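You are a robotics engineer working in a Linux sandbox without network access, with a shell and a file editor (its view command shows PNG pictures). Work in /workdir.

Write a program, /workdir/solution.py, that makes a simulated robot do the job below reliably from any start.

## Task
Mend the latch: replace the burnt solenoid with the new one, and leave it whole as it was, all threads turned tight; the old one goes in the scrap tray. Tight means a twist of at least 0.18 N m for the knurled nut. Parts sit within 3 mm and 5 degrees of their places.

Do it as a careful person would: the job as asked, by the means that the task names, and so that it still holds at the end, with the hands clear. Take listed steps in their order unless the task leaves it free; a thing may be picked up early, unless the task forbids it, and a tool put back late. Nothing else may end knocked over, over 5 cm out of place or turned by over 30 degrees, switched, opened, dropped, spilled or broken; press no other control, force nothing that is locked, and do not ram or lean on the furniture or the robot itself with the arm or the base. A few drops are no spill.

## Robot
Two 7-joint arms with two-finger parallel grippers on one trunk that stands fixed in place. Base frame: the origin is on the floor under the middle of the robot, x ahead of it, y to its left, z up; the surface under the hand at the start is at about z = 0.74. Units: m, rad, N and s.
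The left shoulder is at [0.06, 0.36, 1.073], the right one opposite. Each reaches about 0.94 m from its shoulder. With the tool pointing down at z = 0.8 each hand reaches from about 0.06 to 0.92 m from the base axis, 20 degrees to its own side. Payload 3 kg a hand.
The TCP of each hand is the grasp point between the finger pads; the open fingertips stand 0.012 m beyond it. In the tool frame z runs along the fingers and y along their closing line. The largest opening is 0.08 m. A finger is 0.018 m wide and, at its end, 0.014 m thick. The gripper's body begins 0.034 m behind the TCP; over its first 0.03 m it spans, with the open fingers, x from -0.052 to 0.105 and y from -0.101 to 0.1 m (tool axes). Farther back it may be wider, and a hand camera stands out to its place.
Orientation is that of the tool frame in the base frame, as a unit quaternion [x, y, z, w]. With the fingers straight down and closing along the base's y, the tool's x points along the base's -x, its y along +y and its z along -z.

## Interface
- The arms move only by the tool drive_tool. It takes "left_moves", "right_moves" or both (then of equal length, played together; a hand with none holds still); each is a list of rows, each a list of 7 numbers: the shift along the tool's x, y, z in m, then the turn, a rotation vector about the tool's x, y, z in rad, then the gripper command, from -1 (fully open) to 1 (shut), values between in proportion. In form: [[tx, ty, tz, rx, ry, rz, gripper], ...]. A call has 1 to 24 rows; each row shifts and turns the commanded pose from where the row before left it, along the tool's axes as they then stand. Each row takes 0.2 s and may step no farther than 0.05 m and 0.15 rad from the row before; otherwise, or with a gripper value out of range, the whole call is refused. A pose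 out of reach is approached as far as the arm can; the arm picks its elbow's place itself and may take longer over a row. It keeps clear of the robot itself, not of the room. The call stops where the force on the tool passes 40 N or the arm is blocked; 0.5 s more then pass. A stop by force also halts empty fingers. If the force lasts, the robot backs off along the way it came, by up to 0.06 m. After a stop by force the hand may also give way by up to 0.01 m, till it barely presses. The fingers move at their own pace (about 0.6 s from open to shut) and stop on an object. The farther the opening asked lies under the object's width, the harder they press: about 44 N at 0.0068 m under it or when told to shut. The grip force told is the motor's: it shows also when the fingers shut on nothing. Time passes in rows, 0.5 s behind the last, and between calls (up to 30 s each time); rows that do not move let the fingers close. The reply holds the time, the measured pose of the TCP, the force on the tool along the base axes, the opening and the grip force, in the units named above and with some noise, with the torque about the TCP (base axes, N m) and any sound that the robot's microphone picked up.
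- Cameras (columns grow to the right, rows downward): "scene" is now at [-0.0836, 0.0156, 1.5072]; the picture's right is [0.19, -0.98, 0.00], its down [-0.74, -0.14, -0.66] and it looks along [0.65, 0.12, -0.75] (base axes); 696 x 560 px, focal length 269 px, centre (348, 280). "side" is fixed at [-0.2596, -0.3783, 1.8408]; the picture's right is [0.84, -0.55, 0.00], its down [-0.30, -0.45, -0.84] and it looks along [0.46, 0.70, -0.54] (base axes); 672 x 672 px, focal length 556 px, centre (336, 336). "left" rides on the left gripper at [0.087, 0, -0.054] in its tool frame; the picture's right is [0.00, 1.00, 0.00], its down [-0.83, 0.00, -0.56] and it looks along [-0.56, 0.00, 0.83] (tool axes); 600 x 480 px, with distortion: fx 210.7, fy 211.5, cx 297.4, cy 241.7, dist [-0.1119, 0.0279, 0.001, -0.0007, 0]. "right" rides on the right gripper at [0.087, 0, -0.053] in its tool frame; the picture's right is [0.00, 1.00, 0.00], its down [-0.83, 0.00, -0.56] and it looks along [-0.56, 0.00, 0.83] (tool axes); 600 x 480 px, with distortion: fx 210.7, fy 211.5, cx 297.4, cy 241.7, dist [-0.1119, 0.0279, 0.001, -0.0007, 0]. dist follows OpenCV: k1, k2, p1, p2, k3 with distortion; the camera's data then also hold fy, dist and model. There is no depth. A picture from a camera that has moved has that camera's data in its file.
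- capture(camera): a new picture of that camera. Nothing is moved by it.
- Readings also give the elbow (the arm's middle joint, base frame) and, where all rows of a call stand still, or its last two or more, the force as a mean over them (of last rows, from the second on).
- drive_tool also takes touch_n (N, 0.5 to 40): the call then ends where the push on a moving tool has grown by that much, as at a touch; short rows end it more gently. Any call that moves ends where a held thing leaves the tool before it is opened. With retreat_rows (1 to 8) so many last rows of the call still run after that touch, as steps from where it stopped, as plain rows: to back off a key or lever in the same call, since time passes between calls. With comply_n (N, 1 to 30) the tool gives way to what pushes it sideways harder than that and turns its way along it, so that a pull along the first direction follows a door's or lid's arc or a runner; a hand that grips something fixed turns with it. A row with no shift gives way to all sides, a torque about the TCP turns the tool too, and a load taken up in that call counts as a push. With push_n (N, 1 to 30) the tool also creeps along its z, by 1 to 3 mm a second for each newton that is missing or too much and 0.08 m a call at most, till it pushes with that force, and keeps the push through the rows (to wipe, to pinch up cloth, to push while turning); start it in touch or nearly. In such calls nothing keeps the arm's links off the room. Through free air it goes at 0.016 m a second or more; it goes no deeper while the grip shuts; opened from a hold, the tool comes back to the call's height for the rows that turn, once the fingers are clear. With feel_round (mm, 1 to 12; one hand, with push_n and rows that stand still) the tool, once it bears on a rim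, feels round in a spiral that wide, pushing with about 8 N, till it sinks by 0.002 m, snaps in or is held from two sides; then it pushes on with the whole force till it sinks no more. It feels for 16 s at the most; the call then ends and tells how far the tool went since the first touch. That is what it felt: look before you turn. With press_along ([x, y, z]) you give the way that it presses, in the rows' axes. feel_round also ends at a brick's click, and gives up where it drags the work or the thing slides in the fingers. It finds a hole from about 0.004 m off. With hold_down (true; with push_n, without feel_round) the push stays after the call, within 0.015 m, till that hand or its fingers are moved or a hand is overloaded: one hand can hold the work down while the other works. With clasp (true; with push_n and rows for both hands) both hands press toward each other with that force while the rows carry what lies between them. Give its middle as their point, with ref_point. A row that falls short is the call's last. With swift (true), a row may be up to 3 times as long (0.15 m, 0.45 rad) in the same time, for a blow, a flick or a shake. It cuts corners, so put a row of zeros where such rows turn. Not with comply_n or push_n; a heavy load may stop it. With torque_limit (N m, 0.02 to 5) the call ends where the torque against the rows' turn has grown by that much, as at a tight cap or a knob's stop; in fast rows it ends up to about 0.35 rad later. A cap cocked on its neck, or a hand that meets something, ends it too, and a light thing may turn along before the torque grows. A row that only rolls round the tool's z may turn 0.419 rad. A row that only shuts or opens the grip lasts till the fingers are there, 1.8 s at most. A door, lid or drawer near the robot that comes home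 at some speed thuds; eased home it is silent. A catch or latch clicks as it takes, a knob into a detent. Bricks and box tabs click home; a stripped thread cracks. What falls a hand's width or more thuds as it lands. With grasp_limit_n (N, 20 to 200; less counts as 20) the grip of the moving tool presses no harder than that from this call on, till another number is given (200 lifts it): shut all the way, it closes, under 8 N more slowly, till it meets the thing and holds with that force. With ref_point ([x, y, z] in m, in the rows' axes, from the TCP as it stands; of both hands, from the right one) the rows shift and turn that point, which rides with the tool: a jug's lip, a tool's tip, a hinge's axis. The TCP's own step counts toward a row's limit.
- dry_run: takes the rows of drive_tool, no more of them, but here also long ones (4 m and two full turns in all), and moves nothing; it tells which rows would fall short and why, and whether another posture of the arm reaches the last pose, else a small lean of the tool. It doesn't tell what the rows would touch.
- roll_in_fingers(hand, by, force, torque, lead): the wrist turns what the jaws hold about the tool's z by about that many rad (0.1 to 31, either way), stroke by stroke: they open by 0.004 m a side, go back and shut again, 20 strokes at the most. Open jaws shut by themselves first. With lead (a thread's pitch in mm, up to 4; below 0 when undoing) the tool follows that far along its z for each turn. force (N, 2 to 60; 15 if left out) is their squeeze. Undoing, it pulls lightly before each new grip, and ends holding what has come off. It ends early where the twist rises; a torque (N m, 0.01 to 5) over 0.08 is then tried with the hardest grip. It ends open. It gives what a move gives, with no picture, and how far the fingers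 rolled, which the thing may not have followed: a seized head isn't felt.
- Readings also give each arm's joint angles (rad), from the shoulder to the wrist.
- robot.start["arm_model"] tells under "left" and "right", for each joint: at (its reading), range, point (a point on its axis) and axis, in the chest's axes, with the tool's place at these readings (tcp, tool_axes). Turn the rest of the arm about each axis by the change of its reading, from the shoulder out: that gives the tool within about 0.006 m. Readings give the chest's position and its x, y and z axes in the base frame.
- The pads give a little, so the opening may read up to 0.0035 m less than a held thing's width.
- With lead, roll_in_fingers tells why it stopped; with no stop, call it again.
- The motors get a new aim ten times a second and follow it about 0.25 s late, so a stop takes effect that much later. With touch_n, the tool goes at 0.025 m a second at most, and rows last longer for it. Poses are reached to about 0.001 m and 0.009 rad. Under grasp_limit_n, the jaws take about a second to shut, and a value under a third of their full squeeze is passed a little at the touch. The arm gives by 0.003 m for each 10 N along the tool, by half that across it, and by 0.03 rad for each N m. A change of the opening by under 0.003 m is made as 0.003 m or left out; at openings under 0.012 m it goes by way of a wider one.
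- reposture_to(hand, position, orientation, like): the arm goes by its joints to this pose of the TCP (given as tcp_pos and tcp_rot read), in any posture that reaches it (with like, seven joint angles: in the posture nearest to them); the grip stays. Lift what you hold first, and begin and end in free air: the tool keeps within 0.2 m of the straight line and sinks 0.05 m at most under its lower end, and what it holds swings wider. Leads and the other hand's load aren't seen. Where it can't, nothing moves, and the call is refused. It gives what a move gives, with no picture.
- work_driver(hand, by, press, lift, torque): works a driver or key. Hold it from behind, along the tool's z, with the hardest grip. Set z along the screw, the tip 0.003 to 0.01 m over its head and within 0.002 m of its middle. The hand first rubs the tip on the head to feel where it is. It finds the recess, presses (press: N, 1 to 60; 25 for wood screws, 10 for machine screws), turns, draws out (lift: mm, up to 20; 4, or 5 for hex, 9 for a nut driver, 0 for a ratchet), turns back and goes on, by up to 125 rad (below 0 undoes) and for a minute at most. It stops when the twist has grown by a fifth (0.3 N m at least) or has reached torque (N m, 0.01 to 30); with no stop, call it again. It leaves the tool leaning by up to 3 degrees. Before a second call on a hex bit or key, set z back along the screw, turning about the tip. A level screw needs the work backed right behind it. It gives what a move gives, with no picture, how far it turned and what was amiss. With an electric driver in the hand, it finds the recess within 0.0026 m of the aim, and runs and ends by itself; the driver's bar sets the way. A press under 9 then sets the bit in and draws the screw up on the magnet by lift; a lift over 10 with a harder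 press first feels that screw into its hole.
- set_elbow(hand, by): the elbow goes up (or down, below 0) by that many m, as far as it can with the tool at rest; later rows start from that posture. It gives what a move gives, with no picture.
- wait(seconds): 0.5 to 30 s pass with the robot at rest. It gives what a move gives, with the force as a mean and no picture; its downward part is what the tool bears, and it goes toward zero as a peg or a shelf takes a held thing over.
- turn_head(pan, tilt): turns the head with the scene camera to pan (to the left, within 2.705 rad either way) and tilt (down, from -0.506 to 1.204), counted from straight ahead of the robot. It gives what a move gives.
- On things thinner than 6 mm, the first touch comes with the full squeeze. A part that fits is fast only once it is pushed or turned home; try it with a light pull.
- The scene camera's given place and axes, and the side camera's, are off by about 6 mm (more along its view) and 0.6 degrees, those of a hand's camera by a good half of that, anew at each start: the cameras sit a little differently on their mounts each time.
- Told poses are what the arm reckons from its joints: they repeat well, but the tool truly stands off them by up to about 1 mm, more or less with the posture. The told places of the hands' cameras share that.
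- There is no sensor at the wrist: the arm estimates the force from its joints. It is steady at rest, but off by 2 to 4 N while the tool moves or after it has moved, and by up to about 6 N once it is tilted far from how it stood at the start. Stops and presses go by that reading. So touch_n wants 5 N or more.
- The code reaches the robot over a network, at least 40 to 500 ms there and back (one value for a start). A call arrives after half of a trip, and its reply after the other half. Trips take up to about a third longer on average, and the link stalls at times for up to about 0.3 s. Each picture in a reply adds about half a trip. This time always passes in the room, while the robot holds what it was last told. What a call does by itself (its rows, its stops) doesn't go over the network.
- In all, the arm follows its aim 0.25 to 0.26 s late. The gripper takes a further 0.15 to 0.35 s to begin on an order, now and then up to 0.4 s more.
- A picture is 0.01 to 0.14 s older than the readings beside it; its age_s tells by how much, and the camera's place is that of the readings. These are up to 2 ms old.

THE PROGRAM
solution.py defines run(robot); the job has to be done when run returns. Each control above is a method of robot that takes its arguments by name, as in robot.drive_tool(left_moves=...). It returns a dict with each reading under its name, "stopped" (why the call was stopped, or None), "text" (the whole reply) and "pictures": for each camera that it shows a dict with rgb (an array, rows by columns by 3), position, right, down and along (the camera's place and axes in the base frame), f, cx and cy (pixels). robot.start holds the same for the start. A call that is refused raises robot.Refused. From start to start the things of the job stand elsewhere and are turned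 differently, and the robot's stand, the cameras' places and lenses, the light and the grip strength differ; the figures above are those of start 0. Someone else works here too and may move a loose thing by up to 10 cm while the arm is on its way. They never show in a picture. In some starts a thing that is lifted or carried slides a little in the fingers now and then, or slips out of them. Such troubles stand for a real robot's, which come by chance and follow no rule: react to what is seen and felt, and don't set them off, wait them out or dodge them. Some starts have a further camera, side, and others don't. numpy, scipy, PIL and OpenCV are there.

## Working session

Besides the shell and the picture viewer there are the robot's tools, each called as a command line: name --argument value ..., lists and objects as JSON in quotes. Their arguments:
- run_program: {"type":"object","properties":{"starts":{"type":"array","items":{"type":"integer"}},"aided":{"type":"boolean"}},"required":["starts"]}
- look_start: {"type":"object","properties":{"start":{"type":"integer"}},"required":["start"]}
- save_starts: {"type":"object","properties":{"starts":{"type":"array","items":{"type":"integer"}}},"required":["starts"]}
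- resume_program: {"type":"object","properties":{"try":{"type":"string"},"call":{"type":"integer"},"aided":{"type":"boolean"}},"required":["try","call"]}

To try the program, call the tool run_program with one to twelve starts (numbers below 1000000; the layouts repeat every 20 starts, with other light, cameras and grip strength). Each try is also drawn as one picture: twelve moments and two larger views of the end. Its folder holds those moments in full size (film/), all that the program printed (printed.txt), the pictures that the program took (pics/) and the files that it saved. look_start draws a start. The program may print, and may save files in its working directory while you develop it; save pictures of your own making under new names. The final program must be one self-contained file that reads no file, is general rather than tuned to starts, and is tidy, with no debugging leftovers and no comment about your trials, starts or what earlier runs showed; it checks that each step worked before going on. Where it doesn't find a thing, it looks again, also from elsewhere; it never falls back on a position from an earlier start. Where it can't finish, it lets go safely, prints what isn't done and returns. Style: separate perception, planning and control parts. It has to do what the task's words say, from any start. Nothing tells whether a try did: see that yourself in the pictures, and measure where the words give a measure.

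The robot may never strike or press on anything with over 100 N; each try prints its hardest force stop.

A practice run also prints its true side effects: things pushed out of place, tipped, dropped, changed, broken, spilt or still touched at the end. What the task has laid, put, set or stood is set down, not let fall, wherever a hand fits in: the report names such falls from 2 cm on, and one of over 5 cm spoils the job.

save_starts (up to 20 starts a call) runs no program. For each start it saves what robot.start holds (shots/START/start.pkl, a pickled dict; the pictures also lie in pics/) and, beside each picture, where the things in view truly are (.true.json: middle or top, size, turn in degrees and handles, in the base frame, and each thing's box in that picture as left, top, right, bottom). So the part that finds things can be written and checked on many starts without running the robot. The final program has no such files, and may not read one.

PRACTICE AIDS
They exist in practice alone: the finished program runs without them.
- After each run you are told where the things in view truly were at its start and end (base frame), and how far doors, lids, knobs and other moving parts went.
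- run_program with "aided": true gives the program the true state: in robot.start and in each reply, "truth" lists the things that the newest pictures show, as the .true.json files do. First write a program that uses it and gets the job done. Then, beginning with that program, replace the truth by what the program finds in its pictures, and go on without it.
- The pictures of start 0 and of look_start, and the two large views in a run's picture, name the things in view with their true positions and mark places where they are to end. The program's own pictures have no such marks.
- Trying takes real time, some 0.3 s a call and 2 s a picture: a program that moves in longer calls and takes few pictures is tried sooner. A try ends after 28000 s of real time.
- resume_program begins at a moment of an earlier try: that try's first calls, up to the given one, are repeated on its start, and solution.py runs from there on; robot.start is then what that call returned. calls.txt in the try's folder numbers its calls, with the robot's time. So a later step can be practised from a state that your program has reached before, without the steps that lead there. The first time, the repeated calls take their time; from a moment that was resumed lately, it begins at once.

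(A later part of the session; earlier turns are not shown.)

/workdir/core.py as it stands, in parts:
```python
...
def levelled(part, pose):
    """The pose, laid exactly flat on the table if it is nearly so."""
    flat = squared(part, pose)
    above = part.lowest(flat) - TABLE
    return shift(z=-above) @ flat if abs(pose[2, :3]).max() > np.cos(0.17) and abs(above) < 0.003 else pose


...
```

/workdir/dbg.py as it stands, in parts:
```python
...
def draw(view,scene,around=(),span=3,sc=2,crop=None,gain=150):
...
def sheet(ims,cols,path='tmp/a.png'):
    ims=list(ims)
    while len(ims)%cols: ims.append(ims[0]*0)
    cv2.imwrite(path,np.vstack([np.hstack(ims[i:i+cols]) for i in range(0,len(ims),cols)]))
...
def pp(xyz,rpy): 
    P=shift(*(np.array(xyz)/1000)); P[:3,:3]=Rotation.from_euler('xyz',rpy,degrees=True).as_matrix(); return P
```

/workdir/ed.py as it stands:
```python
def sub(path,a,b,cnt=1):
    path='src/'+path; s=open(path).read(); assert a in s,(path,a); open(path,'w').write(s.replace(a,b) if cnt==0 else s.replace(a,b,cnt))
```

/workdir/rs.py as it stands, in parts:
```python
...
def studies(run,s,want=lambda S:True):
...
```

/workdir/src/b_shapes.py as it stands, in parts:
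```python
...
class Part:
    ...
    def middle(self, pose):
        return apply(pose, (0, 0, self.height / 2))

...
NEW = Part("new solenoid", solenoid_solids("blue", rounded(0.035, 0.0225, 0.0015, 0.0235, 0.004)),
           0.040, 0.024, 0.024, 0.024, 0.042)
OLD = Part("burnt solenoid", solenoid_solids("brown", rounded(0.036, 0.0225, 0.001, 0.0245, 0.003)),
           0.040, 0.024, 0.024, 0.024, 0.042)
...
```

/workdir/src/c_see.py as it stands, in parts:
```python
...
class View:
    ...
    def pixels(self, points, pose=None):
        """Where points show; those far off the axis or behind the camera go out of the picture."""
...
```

```bash
cd /workdir && cat src/c_see3.py; cat rs.py lv.py
```

```text
class Clues:
    """What a view tells for (up to 1) and against (down to -1) each of a part's solids being at a point."""

    STEP = 3      # pixels between the rays that are cast on what is known

    def __init__(self, view, part, around, bench):
        self.view = view
        coarse = tuple(view.size[::-1] // self.STEP)
        ground = view.on_level(np.indices(coarse)[::-1].reshape(2, -1).T * self.STEP + self.STEP // 2, TABLE)
        met, share = view.first_hit(around, ground)
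        foreign = (view.first_hit([bench.leaflet] + bench.heaps, ground)[0] == "other") | (bench.inset(ground) < 0)
        mistakable = (met == "table") & foreign | np.isin(met, ("dark", "brown")) & (part is NUT)
        self.depth, weight = (
            cv2.resize(np.float32(values).reshape(coarse), view.size, interpolation=cv2.INTER_NEAREST)
            for values in (share * np.linalg.norm(ground - view.eye, axis=1), np.where(mistakable, 0.15, 1)))
        rgb = cv2.GaussianBlur(view.image, (0, 0), 0.8)
        if part.colour not in VIVID:
            weight *= np.clip(2.5 - 6.0 * rgb.min(axis=-1), 0.2, 1)
        own = {solid.colour: looks(solid.colour, rgb) for solid in part.solids if solid.colour != "steel"}
        against = np.clip(3.0 * rgb.max(axis=-1) - 0.3, 0, 1)
        coloured = np.any(list(own.values()), axis=0)
        signs = {colour: np.where(shows, weight, -against * ~coloured) for colour, shows in own.items()}
        maps = [signs.get(solid.colour, -1.0 * coloured) for solid in part.solids] + [weight * coloured]
        self.maps = np.array([cv2.GaussianBlur(np.float32(signs), (0, 0), 1.0) for signs in maps])

    def at(self, points, solids):
        """The clues at points, and whether they are in sight."""
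        pixels = self.view.pixels(points)
        columns, rows = np.moveaxis(np.clip(pixels + 0.5, 0, self.view.size - 1).astype(int), -1, 0)
        distances = np.linalg.norm(points - self.view.eye, axis=-1)
        seen = self.view.shows(pixels) & (distances < self.depth[rows, columns] + 0.004)
        return seen * self.maps[solids, rows, columns], seen


class Study:
    """Views from several sides, searched for a part that may lie any way up."""

    CELL = 0.005

    def __init__(self, views, part, around, bench):
        self.views, self.part, self.around, self.bench = views, part, around, bench
        self.clues = [Clues(view, part, around, bench) for view in views]

    def possible(self, points):
        """Which of some points a part's middle may be at: free of what is known, and borne by something."""
        depths = [depth_in(body, points) for body in self.around if body[0] is not LATCH_RIM]
        ground = [TABLE - points[:, 2]] + [depth_in(heap, points) for heap in self.bench.heaps]
        return ((np.max(depths, axis=0) < 0) & (np.max(depths + ground, axis=0) > -0.02 - self.part.length / 2)
                & (points[:, 2] > TABLE + 0.004) & (self.bench.inset(points) > -0.03)
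                & (depth_in(self.bench.leaflet, points) < 0.02))

    def spots(self, centre, reach):
        """Points where the views agree on something of the part's colour, the likeliest first."""
        offsets = np.arange(-reach, reach, self.CELL)
        grid = np.stack(np.meshgrid(centre[0] + offsets, centre[1] + offsets, TABLE + np.arange(0.01, 0.07, 0.01)), -1)
        blur = (self.part.width / 3 / self.CELL,) * 2 + (0,)
        signs, seen = np.array([clues.at(grid, -1) for clues in self.clues]).swapaxes(0, 1)
        strength = (sum(np.sqrt(ndimage.gaussian_filter(sign, blur)) for sign in signs)
                    / np.maximum(ndimage.gaussian_filter(seen.sum(axis=0), blur), 3))
        strength[strength > 0.1] *= self.possible(grid[strength > 0.1])
        window = (int(1.5 * self.part.length / self.CELL),) * 2 + (5,)
        peaks = (strength > 0.1) & (strength == ndimage.maximum_filter(strength, window))
        merit = strength[peaks] - np.linalg.norm(grid[peaks][:, :2] - centre[:2], axis=1)
        return grid[peaks][np.argsort(-merit)]

    def agreement(self, middles, turns):
        """For the part at each of many poses: how much speaks for it, and how much could."""
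        points, normals, solids = skin(self.part)
        matrices = turns.as_matrix().swapaxes(1, 2)
        points, normals = (points - (0, 0, self.part.height / 2)) @ matrices + middles[:, None], normals @ matrices
        score = most = 0
        for clues in self.clues:
            rays = clues.view.eye - points
            facing = np.maximum(np.sum(rays * normals, axis=-1), 0) / np.linalg.norm(rays, axis=-1) ** 3
            signs, seen = clues.at(points, solids)
            score, most = score + np.sum(facing * signs, axis=1), most + np.sum(facing * seen * (solids == 0), axis=1)
        sunk = np.maximum(TABLE - 0.001 - points[..., 2].min(axis=1), 0)
        return score - 50 * most * sunk, most

    def rough_pose(self, spot):
        """The pose that agrees best with the views, bred from many about a spot, and how well it agrees."""
        rng = np.random.default_rng(0)
        quarters = Rotation.create_group("O")
        turns = Rotation.from_quat(rng.normal(size=(600, 4)))
        middles = spot + rng.normal(0, 0.1 * self.part.length, (600, 3))
        score, most = self.agreement(middles, turns)
        for keep, spread in zip(np.geomspace(50, 5, 20).astype(int), np.geomspace(1, 0.05, 20)):
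            parents = np.repeat(np.argsort(-score)[:keep], 300 // keep).reshape(keep, -1)
            noise = rng.normal(0, spread, (*parents.shape, 6)) * (rng.random((*parents.shape, 6)) < 0.6)
            flips = rng.integers(0, len(quarters), parents.shape) * (rng.random(parents.shape) < 0.2)
            noise[:, 0] = flips[:, 0] = 0
            noise, flips = noise.reshape(-1, 6), quarters[flips.ravel()] * quarters[0].inv()
            turns = turns[parents.ravel()] * Rotation.from_rotvec(0.3 * noise[:, 3:]) * flips
            middles = middles[parents.ravel()] + 0.15 * self.part.length * noise[:, :3]
            score, most = self.agreement(middles, turns)
            best = np.argmax(score.reshape(keep, -1), axis=1) + parents.shape[1] * np.arange(keep)
            turns, middles, score, most = turns[best], middles[best], score[best], most[best]
        k = np.argmax(score)
        return shift(*middles[k], *turns[k].as_rotvec()) @ shift(z=-self.part.height / 2), score[k] / max(most[k], 100)

    def find(self, centre):
        """The part's pose if the views show it near a point, else None."""
        best, pose = 1.0, None
        for spot in self.spots(centre, 0.14)[:4]:
            rough, share = self.rough_pose(spot)
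            found = max(self.fitted(squared(self.part, rough)), self.fitted(rough), key=lambda trial: trial.support)
            if self.part in (NEW, OLD) and share > -0.1 and levelled(self.part, found.pose) is not found.pose:
                share = max(share, 0.35)      # flat on the table, it may show little but its steel
            merit = found.support + min(share, 0.7)
            free = self.part is COVER or self.possible(self.part.middle(found.pose)[None])[0]      # the cover is hollow
            if share > 0.2 and found.support > 0.4 and merit > best and free:
                best, pose = merit, found.pose
            if best > 1.2:
                break
        if pose is None:
            return None
        if self.part is OLD:      # any of its sides may serve as the top
            pose = min(rolls(OLD, pose), key=lean)
        return levelled(self.part, self.right_way_up(pose))

    def fitted(self, pose):
        for spans in ((7, 5, 3), (3, 2)):
            found = fit(self.views, placed(self.part.solids, np.eye(4)), self.right_way_up(pose),
                        (0.003,) * 3 + (0.1,) * 3, self.around, spans=spans)
            pose = found.pose
        return found

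    def right_way_up(self, pose):
        """Of the poses that have the same outline, the true one; the nut's gets a level y."""
        part = self.part
        if part is NUT:
            return part.turned(pose, rz=np.arctan2(pose[2, 1], pose[2, 0]))
        if part is COVER:
            return max(rolls(part, pose)[::2], key=lambda turned: hole_sign(self.views, turned))
        if part is NEW:
            return max(rolls(part, pose), key=lambda turned: plate_sign(self.views, turned, self.around))
        return pose


# rs.py: rebuild the studies of a run
from dbg import *
import sys,glob,time
PARTS={p.name:p for p in (NUT,COVER,NEW,OLD,TRAY)}
TN={NEW:'solenoid',COVER:'latch cover',NUT:'knurled nut',OLD:'burnt solenoid'}
def body(b):
    if b[1].shape==LATCH_RIM.corners.shape and np.allclose(b[1],LATCH_RIM.corners): return (LATCH_RIM,b[2])
    return (Solid(b[0],b[1],1.0),b[2])
def bench_of(S):
    bench=Bench.__new__(Bench); bench.edges=S['edges']; bench.leaflet=body(S['leaflet'][0]); bench.heaps=[body(b) for b in S['heaps']]; return bench
def studies(run,s,want=lambda S:True):
    SS=pickle.load(open(f'runs/{run}_start{s}/studies.pkl','rb')); L=loadlog(run,s)
    for S in SS:
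        if not want(S): continue
        views=[logview(L,n,S['mount']) for n in S['ns']]
        part=PARTS[S['part']]; t=None
        for v in views:
            t=v.truth.get(TN[part],t)
        yield S,Study(views,part,[body(b) for b in S['around']],bench_of(S)),t
if __name__=='__main__':
    run=sys.argv[1]; names=sys.argv[2]
    for s in sys.argv[3:]:
        for S,st,t in studies(run,s,lambda S:S['part'][0] in names):
            out=[]
            for spot in st.spots(S['centre'],0.14)[:4]:
                rough,share=st.rough_pose(spot)
                f=max(st.fitted(squared(st.part,rough)),st.fitted(rough),key=lambda t:t.support)
                d=np.linalg.norm(st.part.middle(f.pose)-t['centre'])*1e3 if t else -1
                sh2=st.agreement(st.part.middle(f.pose)[None],Rotation.from_matrix(f.pose[None,:3,:3]))
                out.append(f"[{share:.2f}/{sh2[0][0]/max(sh2[1][0],100):.2f} {f.support:.2f} d{d:.0f} low{1e3*(st.part.lowest(f.pose)-TABLE):.0f}]")
            print(s,S['ns'][-1],S['part'][:5],'found' if S['result'] is not None else 'NONE ',*out,flush=True)
# lv.py run start from_call to_call [v]   compact log; v: also moves with joints
import sys,re,pickle,numpy as np
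run,s,a,b=sys.argv[1],sys.argv[2],int(sys.argv[3]),int(sys.argv[4]); v=sys.argv[5] if len(sys.argv)>5 else ''
J=pickle.load(open(f'runs/{run}_start{s}/log.pkl','rb'))[1] if 'j' in v else None
n=0
for l in open(f'runs/{run}_start{s}/log.txt'):
    l=l.rstrip()
    m=re.match(r'#(\d+)',l)
    if m: n=int(m.group(1))
    if not a<=n<=b: continue
    if m:
        if 'capture' in l: continue
        why=re.search(r'stopped in row.*',l); w=''
        if why:
            t=why.group(0); w='TOUCH' if 'changed' in t else 'FORCE' if 'passed its' in t else 'SLIP' if 'left the tool' in t else 'TORQUE' if 'torque grew' in t else t[:70]
        if not v and not w and 'grasp_limit' not in l: continue
        l=re.sub(r'stopped in row.*','',l); l=re.sub(r' t[\d.]+','',l,count=1); l=l.replace('drive ','').replace(', ',',')
        if 'f' not in v: l=re.sub(r'F \[.*\] Tz [-0-9.]*','',l)
        l=re.sub(r"\{'touch_n': ([\d.]+)\}",r'T\1',l); l=re.sub(r"\{'grasp_limit_n': (\d+)\}",r'G',l); l=re.sub(r"\{'hand.*?\}",'',l)
        if J:
            e=J[n-1]; side='left' if 'left_moves' in e[1] or e[1].get('hand')=='left' else 'right'
            l+=' '+str(np.round(e[2][side+'_joint angles'],1).tolist()).replace(', ',',')+' '+' '.join(f'{k}:{x}' for k,x in e[2].items() if 'reach' in k or 'short' in k)[:110]
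        print(re.sub(' +',' ',l+' '+w)); continue
    k=l.split()[0] if l.split() else ''
    if k in('fitted','rough_pose','spots','fit','colour_share','plunger_signs','twist') and 'p' not in v: continue
    if k=='sits' or (k=='>>' and not v and l.split()[1] not in ('pick','insert','set_down','over_tray')): continue
    if k=='!!' and l.split()[1] not in('take_off','scrap_old','install','refit_nut','survey','find_pocket','withdraw'): continue
    if k=='TRUTH' and not v: continue
    print(re.sub(' +',' ',l.replace(', ',',').replace('.0,',',').replace('.0]',']'))[:150])
```

```bash
cd /workdir && python3 lv.py 035 128 281 345 p | cut -c1-170 | head -70; python3 rs.py 035 n 128
```

```text
#281 r 10 T8.0 [0.3971,-0.2535,0.7587] [0.5,50.0,112.8] o 0.051 31.9 TOUCH
 TRUTH {'solenoi': ([0.4,-0.259,0.753],22,5)}
#282 r 1 [0.396,-0.2532,0.7586] [0.5,50.0,112.8] o 0.076 0.1 
 TRUTH {'solenoi': ([0.399,-0.26,0.752],23,0)}
#283 r 2 [0.3957,-0.2528,0.7958] [0.6,49.9,112.8] o 0.076 0.0 
>> locate new solenoid
#284 r 1 [0.3958,-0.2528,0.7956] [0.5,50.0,112.8] o 0.08 0.1 
#285 r 18 [0.3987,-0.2587,0.8288] [-0.3,-0.2,-162.9] o 0.08 0.1 
#287 r 5 [0.3987,-0.2586,0.8283] [0.2,-0.1,106.8] o 0.08 0.1 
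#289 r 5 [0.3989,-0.2591,0.8277] [0.1,0.1,17.0] o 0.08 0.0 
#291 r 5 [0.3984,-0.2592,0.8276] [-0.3,-0.1,-72.9] o 0.08 0.0 
 spots [[0.403,-0.259,0.76]]
 rough_pose [ 0.403 -0.259 0.76 ] 0.86
 fitted [403.7,-257.4,739.7][0,0,21.9] -> [404.1,-257.1,740.1][-0.3,-0.3,21.3] sup 0.98
 fitted [404,-257.7,739.7][-2.3,-0.8,21.9] -> [404.1,-257.1,740.1][-0.3,-0.3,21.3] sup 0.98
 find new solenoid [404,-257,740][0,0,21.3]
 plunger_signs [0,0.019]
 plunger_signs [0.29499998688697815,0.012000000104308128]
 plunger_signs [0.149,0]
 plunger_signs [0.3330000042915344,0]
>> pick new solenoid
 proper_grasp right [0,0,-24][0,0,0] w0.024 g0.042 True rest [0,0,0][0,0,0]
#293 r 1 [0.3984,-0.2591,0.8277] [-0.3,-0.1,-73.2] o 0.0418 0.1 
#294 r 19 [0.4021,-0.258,0.8069] [0.2,0.0,76.4] o 0.0418 0.1 
#295 r 18 [0.4052,-0.2564,0.7894] [0.0,-0.4,-158.2] o 0.0418 0.0 
 fit blue [404,-257,740][0,0,-158.7] -> [403.6,-257.1,740][0,0,-157.9] sup 1.00
 fit blue [404,-257,740][0,0,-158.7] -> [403.6,-257.1,740][0,0,-157.9] sup 1.00
 fit blue [392.4,-261.7,740][0,0,22.5] -> [403.6,-257.1,740][0,0,22.2] sup 1.00
 colour_share new solenoid 1.00
#297 r 2 [0.4039,-0.2575,0.7912] [0.1,0.3,-158.8] o 0.0418 0.0 
#298 r 2 [0.4039,-0.2574,0.7912] [-0.4,-0.0,-158.8] o 0.0418 0.0 
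#299 r 9 T8.0 [0.4042,-0.257,0.7635] [-0.2,-0.1,-158.8] o 0.0418 0.0 
#300 r 1 G [0.4039,-0.2573,0.7638] [0.0,-0.4,-158.8] o 0.0235 32.2 
 TRUTH {'solenoi': ([0.398,-0.259,0.752],22,1)}
#301 r 2 [0.4039,-0.2571,0.7735] [0.0,-0.4,-158.8] o 0.0235 32.0 
 TRUTH {'solenoi': ([0.398,-0.26,0.762],22,1)}
>> insert
#302 r 24 [0.398,-0.1202,0.8504] [0.4,0.0,100.0] o 0.0235 31.5 
 TRUTH {'solenoi': ([0.397,-0.114,0.839],-79,1)}
INJECT new solenoid [-72. -1. 98.]
#303 r 1 [0.3982,-0.1204,0.85] [0.3,-0.0,99.5] o 0.0316 0.0 
 TRUTH {'solenoi': ([0.39,-0.201,0.752],166,180)}
#304 r 1 G [0.3982,-0.1204,0.85] [0.3,-0.0,99.5] o 0.0 25.4 
!! install the new solenoid has slipped out
>> let_go
#306 r 1 [0.3982,-0.1204,0.85] [0.3,-0.0,99.5] o 0.0 24.9 
>> install new solenoid
>> locate new solenoid
#307 r 1 [0.3982,-0.1204,0.85] [0.3,-0.0,99.5] o 0.0795 0.1 
#308 r 16 [0.3983,-0.1209,0.9132] [-0.1,0.0,-144.6] o 0.0795 0.0 
#310 r 5 [0.3983,-0.1202,0.9125] [0.1,-0.1,125.0] o 0.0795 0.0 
#312 r 5 [0.399,-0.1204,0.9129] [0.2,-0.1,35.3] o 0.0795 0.1 
#314 r 5 [0.3985,-0.1199,0.9132] [-0.0,-0.2,-54.9] o 0.0795 0.1 
#316 set_e r [0.3981,-0.1202,0.9132] [-0.1,-0.1,-54.7] o 0.0795 0.1 
 spots [[0.388,-0.19,0.75]]
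 rough_pose [ 0.388 -0.19 0.75 ] 0.14
 fitted [384.8,-198.6,764.7][180,0,164.4] -> [383.7,-199,763.8][-177.1,-1,165.7] sup 0.98
 fitted [385.3,-197.9,764.6][-175.8,-1.5,164.3] -> [383.7,-199,763.8][-177.1,-1.1,165.7] sup 0.98
 find new solenoid [383.4,-199.6,764][180,0,165.7]
#317 r 9 [0.3612,-0.4003,1.0807] [0.3,0.3,0.2] o 0.0795 0.2 
#318 repos r [0.3601,-0.4001,1.08] [0.1,-0.2,-0.0] o 0.0795 0.1 
#319 r 9 [0.3822,-0.1995,0.8604] [-0.2,0.0,-63.6] o 0.0795 0.0 
#321 r 5 [0.3824,-0.1998,0.8601] [0.2,0.3,26.6] o 0.0795 0.1 
#323 r 5 [0.3821,-0.1993,0.8602] [0.4,0.1,116.7] o 0.0795 0.1 
#325 r 5 [0.382,-0.1999,0.8602] [0.0,0.0,-153.7] o 0.0795 0.1 
 spots [[0.383,-0.21,0.75]]
 rough_pose [ 0.383 -0.21 0.75 ] -0.13
 fitted [384.6,-199.9,763.2][180,0,-13.1] -> [384.4,-199.2,763.3][179.4,0.8,-14.3] sup 0.99
 fitted [384.5,-199.9,763.2][-180,-0.5,-13.1] -> [384.4,-199.2,763.3][179.4,0.8,-14.3] sup 0.99
 find new solenoid None
128 177 new s found [0.84/0.82 0.91 d6 low-0]
128 198 new s found [0.86/0.83 1.00 d7 low-0]
128 220 new s found [0.30/0.08 0.91 d7 low13]
128 229 new s found [0.63/0.42 0.96 d6 low13]
128 251 new s found [0.36/0.29 0.97 d6 low-0]
128 271 new s found [0.90/0.89 0.97 d5 low-1]
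128 292 new s found [0.86/0.85 0.98 d6 low-0]
128 315 new s found [0.14/0.06 0.98 d7 low-1]
128 326 new s NONE  [-0.13/-0.22 0.99 d6 low-1]
128 342 new s NONE  [-0.28/-0.30 0.97 d6 low-1]
128 371 new s found [0.11/-0.06 0.98 d7 low-4]
128 379 new s NONE  [-0.15/-0.22 0.99 d6 low-1]
128 396 new s NONE  [-0.36/-0.38 0.96 d6 low-1]
128 421 new s found [0.13/0.02 0.98 d7 low-1]
128 430 new s NONE  [-0.19/-0.25 0.98 d6 low-1]
128 447 new s NONE  [-0.36/-0.43 0.96 d6 low-1]
128 476 new s found [0.13/0.04 0.97 d6 low-1]
128 484 new s NONE  [-0.12/-0.18 0.98 d6 low-1]
128 501 new s NONE  [-0.32/-0.41 0.96 d6 low-1]
128 526 new s found [0.14/0.05 0.96 d6 low-2]
128 535 new s NONE  [-0.16/-0.28 0.98 d6 low-1]
128 552 new s NONE  [-0.34/-0.42 0.95 d6 low-1]
128 581 new s found [0.17/0.11 0.97 d7 low-1]
128 589 new s NONE  [-0.14/-0.19 0.99 d6 low-0]
128 606 new s NONE  [-0.24/-0.37 0.98 d6 low-1]
```

```bash
cd /workdir && cat dbg.py | head -80; sed -n 1,204p src/b_shapes.py | grep -n "NEW\|solenoid" 
```

```text
from core import *
import pickle
def draw(view,scene,around=(),span=3,sc=2,crop=None,gain=150):
    im=np.clip(255*(np.clip(view.image*gain/255,0,1))**0.75,0,255).astype(np.uint8)[:,:,::-1]
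    im=cv2.resize(im,None,fx=sc,fy=sc,interpolation=cv2.INTER_CUBIC)
    P=lambda p:tuple(np.round((np.array(p)+0.5)*sc*16-8).astype(int).tolist())
    for s,pose in view.hides:
        pts,_=Solid('x',s.corners,0.002).outline(apply(np.linalg.inv(pose),view.eye))
        for p in view.pixels(apply(pose,pts)): cv2.circle(im,P(p),8,(255,128,0),-1,cv2.LINE_AA,4)
    if scene:
        pts,px,n,c=expected_edges(view,scene,around)
        for p in px: cv2.circle(im,P(p),12,(0,255,255),-1,cv2.LINE_AA,4)
        pts,px,n,c=match_edges(view,scene,around,span)
        for p in px: cv2.circle(im,P(p),10,(255,0,255),-1,cv2.LINE_AA,4)
    if crop: im=im[crop[1]*sc:crop[3]*sc,crop[0]*sc:crop[2]*sc]
    return np.ascontiguousarray(im)
def sheet(ims,cols,path='tmp/a.png'):
    ims=list(ims)
    while len(ims)%cols: ims.append(ims[0]*0)
    cv2.imwrite(path,np.vstack([np.hstack(ims[i:i+cols]) for i in range(0,len(ims),cols)]))
def old(path,opening=0.08,mount=None):
    p=pickle.load(open(path,'rb'));T=np.eye(4);T[:3,:3]=p['R'];T[:3,3]=p['tcp']
    v=View(p,placed(hand_solids(opening),T));v.tool=T;v.truth={x['name']:x for x in (p['truth'] or []) if 'centre' in x}
    if mount is not None: v.pose=v.told@mount
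    return v
def ps(P): return str(np.round(P[:3,3]*1000,2))+' '+str(np.round(np.degrees(Rotation.from_matrix(P[:3,:3]).as_euler('xyz')),2))
def load(run,s): return pickle.load(open(f'runs/{run}_start{s}/data.pkl','rb'))
def mk(d,mount=np.eye(4)):
    v=View(d['pic'],mount,d['c2h'],d['opening']);v.truth={x['name']:x for x in (d.get('truth') or []) if 'centre' in x};return v
def true_pose(T,z=None):
    c=np.array(T['centre'],float);a=np.radians(T['yaw'])
    if 'solenoid' in T['name']: c[:2]+=0.006*np.array([np.cos(a),np.sin(a)]);a+=np.pi
    return shift(c[0],c[1],T['foot_top_z'][0] if z is None else z,rz=a)
def draw_bench(v,B,truth=None):
    im=draw(v,[],sc=1)
    xs,ys=np.meshgrid(np.arange(0.1,1.1,0.003),np.arange(-0.7,0.6,0.003));pts=np.stack([xs.ravel(),ys.ravel(),xs.ravel()*0+TABLE+0.001],1)
    def dots(m,c):
        px=v.pixels(pts[m]);px=px[v.shows(px)].round().astype(int);im[px[:,1],px[:,0]]=c
    dots(abs(B.inset(pts))<0.0015,(0,255,255));dots(abs(depth_in(B.leaflet,pts))<0.0015,(255,0,255))
    for h in B.heaps: dots(abs(depth_in(h,pts+[0,0,0.02]))<0.0015,(0,255,0))
    return im
def loadlog(run,s):
    return pickle.load(open(f'runs/{run}_start{s}/log.pkl','rb'))
def logview(L,n,mount=np.eye(4)):
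    start,log=L; name,k,e=log[n-1]; cam=k['camera']; p=dict(e['pictures'][cam]); p['rgb']=cv2.imdecode(p['png'],1)
    if cam=='scene': return View(p)
    class R: pass
    R.start=start; a=Arm(R,cam)
    op=[x[2][cam+'_opening'] for x in log[:n] if cam+'_opening' in x[2]][-1]
    v=View(p,mount,a.camera_to_hand,op); v.truth={x['name']:x for x in (e.get('truth') or []) if 'centre' in x}; return v
def pp(xyz,rpy): 
    P=shift(*(np.array(xyz)/1000)); P[:3,:3]=Rotation.from_euler('xyz',rpy,degrees=True).as_matrix(); return P
115:def solenoid_solids(colour, coil):
157:NEW = Part("new solenoid", solenoid_solids("blue", rounded(0.035, 0.0225, 0.0015, 0.0235, 0.004)),
159:OLD = Part("burnt solenoid", solenoid_solids("brown", rounded(0.036, 0.0225, 0.001, 0.0245, 0.003)),
164:PLUNGER = 0.012           # beyond a solenoid's body
175:SEAT = {NEW: shift(x=-0.038, z=PLATE_Z), OLD: shift(x=-0.038, z=PLATE_Z),
```

```bash
cd /workdir && sed -n 110,204p src/b_shapes.py; cat > t45.py <<'E'
from rs import *
ims=[]
for S,st,t in studies('035','128',lambda S:S['ns'][-1] in (326,342)):
    P=pp([384.4,-199.2,763.3],[179.4,0.8,-14.3])
    for v in st.views:
        c=v.pixels(NEW.middle(P)[None])[0].astype(int)
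        x0=int(np.clip(c[0]-60,0,480)); y0=int(np.clip(c[1]-60,0,360))
        ims.append(draw(v,[],sc=2,crop=(x0,y0,x0+120,y0+120)))
sheet(ims,4)
E
python3 t45.py
```

```text
    ways = np.array([way for way in box(*[(-1, 0, 1)] * 3) if any(way)], float)
    ways *= radius / np.linalg.norm(ways, axis=1, keepdims=True)
    return swept(slab(length - 2 * radius, width - 2 * radius, bottom + radius, top - radius), ways)


def solenoid_solids(colour, coil):
    """A coil in a steel frame that covers its ends and its underside."""
    ends = [box((0.017 * end, 0.020 * end), (-0.012, 0.012), (0, 0.024)) for end in (-1, 1)]
    plates = ends + [slab(0.036, 0.024, 0, 0.002)]
    return (Solid(colour, coil, 0.002), *(Solid("steel", plate, 0.002) for plate in plates))


@dataclass(frozen=True, eq=False)
class Part:
    """A loose thing. Its first solid is the one it is recognised by."""
    name: str
    solids: tuple
    length: float
    width: float
    height: float
    grasp_z: float = 0.0      # of the TCP over the underside
    jaw_gap: float = 0.0      # opening of the jaws on the way to it

    @property
    def colour(self):
        return self.solids[0].colour

    @property
    def long(self):
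        """Whether its heading matters."""
        return self.length > self.width

    def middle(self, pose):
        return apply(pose, (0, 0, self.height / 2))

    def lowest(self, pose):
        return min(apply(pose, solid.corners)[:, 2].min() for solid in self.solids)

    def turned(self, pose, **rotation):
        """The pose, turned about the part's middle and its own axes."""
        return pose @ shift(z=self.height / 2, **rotation) @ shift(z=-self.height / 2)


NUT = Part("nut", (Solid("black", drum(0.0125, 0.0045, 0.016), 0.002),
                   Solid("brass", drum(0.0072, 0, 0.0045, 16), 0.002)),
           0.026, 0.026, 0.016, 0.0145, 0.042)
COVER = Part("cover", (Solid("green", slab(0.136, 0.052, 0, 0.032)),), 0.136, 0.052, 0.032, 0.018, 0.08)
NEW = Part("new solenoid", solenoid_solids("blue", rounded(0.035, 0.0225, 0.0015, 0.0235, 0.004)),
           0.040, 0.024, 0.024, 0.024, 0.042)
OLD = Part("burnt solenoid", solenoid_solids("brown", rounded(0.036, 0.0225, 0.001, 0.0245, 0.003)),
           0.040, 0.024, 0.024, 0.024, 0.042)
TRAY = Part("scrap tray", (Solid("red", swept(slab(0.097, 0.071, 0, 0.025), drum(0.007, 0, 0, 8)), 0.004),),
            0.112, 0.087, 0.025)

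PLUNGER = 0.012           # beyond a solenoid's body
FINGERTIP = 0.012         # beyond the TCP
WIDEST = 0.08             # opening of the jaws
PALM = 0.034              # behind the TCP

# The latch's origin is on the table under its stud; its x runs from the pocket to the stud.
PLATE_Z = 0.013
STUD_Z = 0.054
LATCH_BASE = (Solid("dark", slab(0.200, 0.084, 0, 0.0097), 0.004),
              Solid("steel", slab(0.176, 0.060, 0.010, PLATE_Z), 0.004))
LATCH_RIM = Solid("steel", slab(0.128, 0.044, PLATE_Z, 0.023), 1.0)
SEAT = {NEW: shift(x=-0.038, z=PLATE_Z), OLD: shift(x=-0.038, z=PLATE_Z),
        COVER: shift(z=PLATE_Z), NUT: shift(z=PLATE_Z + COVER.height)}


def placed(solids, pose):
    """A scene is a list of (solid, pose)."""
    return [(solid, pose) for solid in solids]


def latch_scene(parts):
    """The latch with the given parts in their seats, in its own frame."""
    return placed(LATCH_BASE, np.eye(4)) + [body for part in parts for body in placed(part.solids, SEAT[part])]


def hand_solids(opening):
    """Fingers and palm, as far as they hide things from the hand's camera.

    The hand's frame is upright: its origin is the TCP, its z runs from the fingertips to
    the wrist, and its camera looks along x.
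    """
    half = opening / 2 - 0.001
    solids = [Solid("hand", box((-0.03, 0.06), (-0.11, 0.11), (0.038, 0.06)), 1.0)]
    for side in (-1, 1):
        pad = box((-0.011, 0.011), (side * half, side * (half + 0.018)), (-0.011, 0.008))
        link = (box((-0.011, 0.011), (side * (half + 0.004), side * (half + 0.021)), (0.0, 0.006))
                + box((-0.014, 0.014), (side * (half + 0.016), side * (half + 0.045)), (0.04,)))
        solids += [Solid("hand", pad, 1.0), Solid("hand", link, 1.0)]
    return solids
```

View /workdir/tmp/a.png

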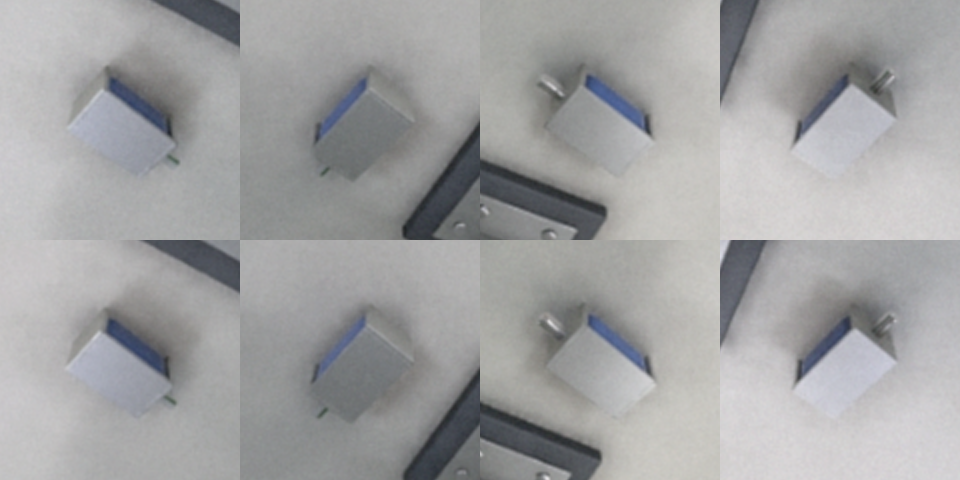

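```bash
cd /workdir && python3 - <<'E'
from ed import sub
sub('c_see3.py','''            if self.part in (NEW, OLD) and share > -0.1 and levelled(self.part, found.pose) is not found.pose:
                share = max(share, 0.35)      # flat on the table, it may show little but its steel
''','''            flat = levelled(self.part, found.pose) is not found.pose
            if self.part in (NEW, OLD) and flat and share + found.support > 0.52:
                share = max(share, 0.35)      # upside down, it shows little but its steel
''')
E
./build.sh; python3 lv.py 035 131 0 2000 | grep -n "fell short" | head -3; python3 lv.py 035 131 0 2000 | tail -50 | cut -c1-160
```

```text
1877 core.py
74:!! install the right hand fell short
78:!! install the right hand fell short
82:!! install the right hand fell short
>> pick new solenoid
 proper_grasp right [0,0,-24][0,0,0] w0.024 g0.042 True rest [0,0,0][0,0,0]
#188 r 1 G [0.3043,-0.026,0.7637] [0.1,-0.0,-135.1] o 0.0234 36.0 
>> insert
 in_fingers same
#195 r 8 T8.0 [0.398,-0.0374,0.7768] [-0.1,0.4,90.1] o 0.0234 36.1 TOUCH
 find new solenoid [398.1,-36.5,753.4][-0.9,-0.3,89.5]
 find cover [382.6,-178.8,740][0,0,-90]
>> pick cover
 proper_grasp right [0,0,-18][0,0,0] w0.052 g0.08 True rest [0,0,0][0,0,0]
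#220 r 1 G [0.3821,-0.1788,0.7581] [0.1,-0.1,89.7] o 0.0518 35.9 
>> insert
INJECT cover [-7. 1. 78.]
#225 r 1 G [0.3963,-0.0065,0.8198] [0.0,-0.2,89.8] o 0.0 25.6 
!! install the cover has slipped out
 find cover [409.3,-10.6,793.8][167.1,5,-84.9]
>> pick cover
 righting_grasp right [-28.8,0,-8.7][180,-35,-0] w0.052 g0.068 False rest [-16,0,68][180,-90,0]
#244 r 1 G [0.4045,0.0181,0.7881] [14.4,29.1,103.2] o 0.0518 36.1 
 parking_place [404,-178.7,808][-67.5,-90,0]
>> set_down
#247 r 10 T8.0 [0.3999,-0.1715,0.837] [-0.4,-55.1,112.7] o 0.0518 36.0 TOUCH
 find cover [391.6,-149.5,808][68.2,90,0]
>> pick cover
 righting_grasp right [-10.5,0,-34.9][0,-35,0] w0.052 g0.068 False rest [-24,0,0][0,0,0]
!! install the right hand fell short
 find cover [391.6,-149.7,808][68.1,90,0]
>> pick cover
 righting_grasp right [-10.5,0,-34.9][0,-35,0] w0.052 g0.068 False rest [-24,0,0][0,0,0]
!! install the right hand fell short
 find cover [391.5,-149.7,808][68,90,0]
>> pick cover
 righting_grasp right [-10.5,0,-34.9][0,-35,0] w0.052 g0.068 False rest [-24,0,0][0,0,0]
!! install the right hand fell short
 find cover [391.7,-149.8,808][68.1,90,0]
>> pick cover
 righting_grasp right [-10.5,0,-34.9][0,-35,0] w0.052 g0.068 False rest [-24,0,0][0,0,0]
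!! install the right hand fell short
 find cover [391.6,-149.6,808][68,90,0]
>> pick cover
 righting_grasp right [-10.5,0,-34.9][0,-35,0] w0.052 g0.068 False rest [-24,0,0][0,0,0]
!! install the right hand fell short
 find cover [391.6,-149.7,808][68,90,0]
>> pick cover
 righting_grasp right [-10.5,0,-34.9][0,-35,0] w0.052 g0.068 False rest [-24,0,0][0,0,0]
!! install the right hand fell short
 find cover [391.7,-149.7,808][68.3,90,0]
>> pick cover
 righting_grasp right [-10.5,0,-34.9][0,-35,0] w0.052 g0.068 False rest [-24,0,0][0,0,0]
!! install the right hand fell short
```

```bash
cd /workdir && python3 lv.py 035 131 244 285 j | cut -c1-220
```

```text
#244 r 1 G [0.4045,0.0181,0.7881] [14.4,29.1,103.2] o 0.0518 36.1 [1.6,0.8,-0.7,1.9,0.3,1.2,-1.1] 
#245 r 8 [0.4047,0.0173,0.8278] [14.4,29.0,103.2] o 0.0518 35.8 [1.6,0.7,-0.8,1.9,0.3,1.2,-1.1] 
 TRUTH {'latch c': ([0.405,-0.01,0.818],-85,13)}
 parking_place [404,-178.7,808][-67.5,-90,0]
>> set_down
#246 r 17 T15.0 [0.4,-0.1709,0.8472] [-0.3,-55.1,112.8] o 0.0518 35.9 [0.9,0.3,-0.8,2.6,1.3,1.3,-2.8] 
 TRUTH {'latch c': ([0.398,-0.164,0.819],-12,90)}
#247 r 10 T8.0 [0.3999,-0.1715,0.837] [-0.4,-55.1,112.7] o 0.0518 36.0 [0.9,0.3,-0.7,2.5,1.3,1.3,-2.8] TOUCH
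 TRUTH {'latch c': ([0.397,-0.164,0.808],-16,90)}
#248 r 1 [0.3998,-0.1714,0.8369] [-0.2,-55.1,112.7] o 0.0677 0.0 [0.9,0.3,-0.7,2.5,1.3,1.3,-2.8] 
 TRUTH {'latch c': ([0.398,-0.164,0.808],112,90)}
#249 r 4 [0.3995,-0.171,0.905] [-0.3,-55.0,112.6] o 0.0677 0.1 [1.0,0.1,-0.8,2.6,1.1,1.2,-2.6] 
>> locate cover
#250 r 1 [0.3996,-0.1711,0.9051] [-0.2,-55.1,112.7] o 0.0796 0.1 [1.0,0.1,-0.8,2.6,1.1,1.2,-2.6] 
#251 r 21 [0.3975,-0.1653,0.9071] [0.1,0.2,-149.7] o 0.0796 0.1 [1.2,-0.2,-0.7,2.7,-0.2,0.6,-3.0] 
#253 r 5 [0.3976,-0.1654,0.907] [-0.1,-0.1,120.2] o 0.0796 0.1 [0.9,-0.2,-0.4,2.8,-0.1,0.6,-1.5] 
#255 r 5 [0.3975,-0.1653,0.9072] [0.1,-0.3,30.0] o 0.0796 0.0 [0.7,-0.2,-0.2,2.8,-0.1,0.5,0.0] 
#257 r 5 [0.3974,-0.165,0.9069] [0.1,0.1,-60.0] o 0.0796 0.1 [0.6,-0.2,-0.1,2.8,-0.0,0.5,1.6] 
 find cover [391.6,-149.5,808][68.2,90,0]
>> pick cover
 righting_grasp right [-10.5,0,-34.9][0,-35,0] w0.052 g0.068 False rest [-24,0,0][0,0,0]
#259 r 1 [0.3974,-0.165,0.9069] [0.1,0.1,-59.8] o 0.0677 0.0 [0.6,-0.2,-0.1,2.8,-0.0,0.5,1.6] 
#260 r 15 [0.3978,-0.1682,0.9063] [-0.0,-28.3,29.0] o 0.0677 0.0 [0.8,-0.1,-0.5,2.7,-2.3,-0.1,2.0] 
#261 r 15 [0.3984,-0.1694,0.9042] [-0.6,-51.0,98.7] o 0.0677 0.1 [2.2,-0.8,-2.1,2.3,-2.8,-0.6,1.1] right hand out of reach, approached as far as the arm can:row 13 (row 13: joint 5, 6 at its end (1 is at the s 
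!! install the right hand fell short
>> let_go
>> install cover
>> locate cover
#262 r 1 [0.3984,-0.1693,0.9043] [-0.7,-50.9,99.2] o 0.0796 0.0 [2.2,-0.8,-2.1,2.3,-2.8,-0.6,1.1] 
#263 r 19 [0.378,-0.2932,0.997] [-0.7,-24.0,46.0] o 0.0796 0.1 [0.4,-0.3,-0.5,2.6,-2.8,-0.6,2.1] right hand out of reach, approached as far as the arm can:row 11 (row 11: joint 5, 6, 7 at its end (1 is at th 
#264 repos r [0.3599,-0.4004,1.08] [0.0,0.0,0.0] o 0.0796 0.1 [0.2,-0.8,-0.3,2.8,-0.2,1.2,0.1] 
#265 r 14 [0.3794,-0.278,0.9901] [-0.1,0.1,109.0] o 0.0796 0.0 [0.8,-0.7,-0.6,2.8,-0.4,0.9,-1.3] 
#266 r 14 [0.3974,-0.1646,0.9068] [0.1,-0.0,-149.7] o 0.0796 0.1 [1.5,-0.3,-1.1,2.7,-0.5,0.6,-2.8] 
#268 r 5 [0.3979,-0.1644,0.907] [0.2,0.1,120.0] o 0.0796 0.0 [1.3,-0.2,-0.8,2.7,-0.3,0.6,-1.4] 
#270 r 5 [0.3973,-0.1647,0.9072] [0.0,0.0,30.0] o 0.0796 0.0 [1.0,-0.2,-0.5,2.7,-0.2,0.6,0.1] 
#272 r 5 [0.3977,-0.1645,0.9073] [0.1,-0.1,-60.1] o 0.0796 0.0 [0.8,-0.2,-0.3,2.8,-0.1,0.6,1.7] 
 find cover [391.6,-149.7,808][68.1,90,0]
>> pick cover
 righting_grasp right [-10.5,0,-34.9][0,-35,0] w0.052 g0.068 False rest [-24,0,0][0,0,0]
#274 r 1 [0.3977,-0.1645,0.9073] [0.2,-0.0,-59.9] o 0.0677 0.1 [0.8,-0.2,-0.3,2.8,-0.1,0.6,1.6] 
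#275 r 15 [0.3984,-0.1668,0.9064] [-0.1,-28.3,29.2] o 0.0677 0.0 [0.8,-0.1,-0.5,2.7,-2.2,-0.1,2.0] 
#276 r 15 [0.3989,-0.1688,0.9042] [-0.6,-50.7,98.4] o 0.0677 0.1 [2.2,-0.8,-2.1,2.3,-2.9,-0.6,1.2] right hand out of reach, approached as far as the arm can:row 13 (row 13: joint 5, 6 at its end (1 is at the s 
!! install the right hand fell short
>> let_go
>> install cover
>> locate cover
#277 r 1 [0.3989,-0.1687,0.9043] [-0.5,-50.6,98.4] o 0.0796 0.0 [2.2,-0.8,-2.1,2.3,-2.9,-0.6,1.2] 
#278 r 19 [0.3792,-0.2905,0.9969] [-0.3,-24.0,46.3] o 0.0796 0.0 [0.5,-0.3,-0.5,2.6,-2.8,-0.6,2.1] right hand out of reach, approached as far as the arm can:row 11 (row 11: joint 5, 6, 7 at its end (1 is at th 
#279 repos r [0.3596,-0.3998,1.08] [-0.1,-0.0,-0.1] o 0.0796 0.1 [0.2,-0.8,-0.3,2.8,-0.2,1.2,0.1] 
#280 r 14 [0.3796,-0.2774,0.9903] [-0.3,-0.2,109.2] o 0.0796 0.2 [0.8,-0.7,-0.6,2.8,-0.4,0.9,-1.3] 
#281 r 14 [0.3981,-0.164,0.9073] [0.2,0.2,-150.0] o 0.0796 0.1 [1.5,-0.3,-1.1,2.7,-0.5,0.6,-2.8] 
#283 r 5 [0.398,-0.1642,0.9074] [-0.1,-0.1,119.9] o 0.0796 0.2 [1.3,-0.2,-0.8,2.7,-0.3,0.6,-1.4] 
#285 r 5 [0.3981,-0.164,0.9077] [0.1,-0.1,29.9] o 0.0796 0.1 [1.0,-0.2,-0.5,2.7,-0.2,0.6,0.1] 
```

```bash
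cd /workdir && sed -n 1,70p src/b_shapes.py
```

```text
# ---------------------------------------------------------------------------
# Shapes
# ---------------------------------------------------------------------------

def shift(x=0.0, y=0.0, z=0.0, rx=0.0, ry=0.0, rz=0.0):
    """The pose made of a translation and a rotation vector."""
    pose = np.eye(4)
    pose[:3, :3] = Rotation.from_rotvec([rx, ry, rz]).as_matrix()
    pose[:3, 3] = x, y, z
    return pose


def apply(pose, points):
    """Points, moved by a pose or by each of a stack of poses."""
    offset = pose[:, None, :3, 3] if pose.ndim == 3 else pose[:3, 3]
    return np.asarray(points) @ np.swapaxes(pose[..., :3, :3], -1, -2) + offset


def heading(pose):
    return np.arctan2(pose[..., 1, 0], pose[..., 0, 0])


def lean(pose):
    return np.arccos(np.clip(pose[..., 2, 2], -1, 1))


def wrapped(angle):
    return (angle + np.pi) % (2 * np.pi) - np.pi


def at_height(pose, z):
    return shift(z=z - pose[2, 3]) @ pose


def upright(pose, angle=None):
    """The pose without its lean, and with another heading if one is given."""
    return shift(*pose[:3, 3], rz=heading(pose) if angle is None else angle)


def apart(one, other):
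    """Level distance between two poses."""
    return float(np.linalg.norm(one[:2, 3] - other[:2, 3]))


def alike(one, other, distance):
    return apart(one, other) < distance and abs(wrapped(heading(one) - heading(other))) < 0.1


def stands(pose):
    """Whether a pose is upright on the table."""
    return lean(pose) < 1e-3 and abs(pose[2, 3] - TABLE) < 1e-4


class Solid:
    """A convex body of one colour, with sample points along its edges."""

    def __init__(self, colour, corners, spacing=0.0025):
        self.colour = colour
        self.corners = np.array(corners, float)
        hull = ConvexHull(self.corners)
        self.planes = np.unique(hull.equations.round(7), axis=0)
        samples = []
        for face, neighbours in enumerate(hull.neighbors):
            for opposite, other in enumerate(neighbours):
                normals = hull.equations[[face, other], :3]
                if other < face or normals[0] @ normals[1] > 0.9999:
                    continue
                a, b = self.corners[np.delete(hull.simplices[face], opposite)]
                length = np.linalg.norm(b - a)
                count = int(length / spacing)
```

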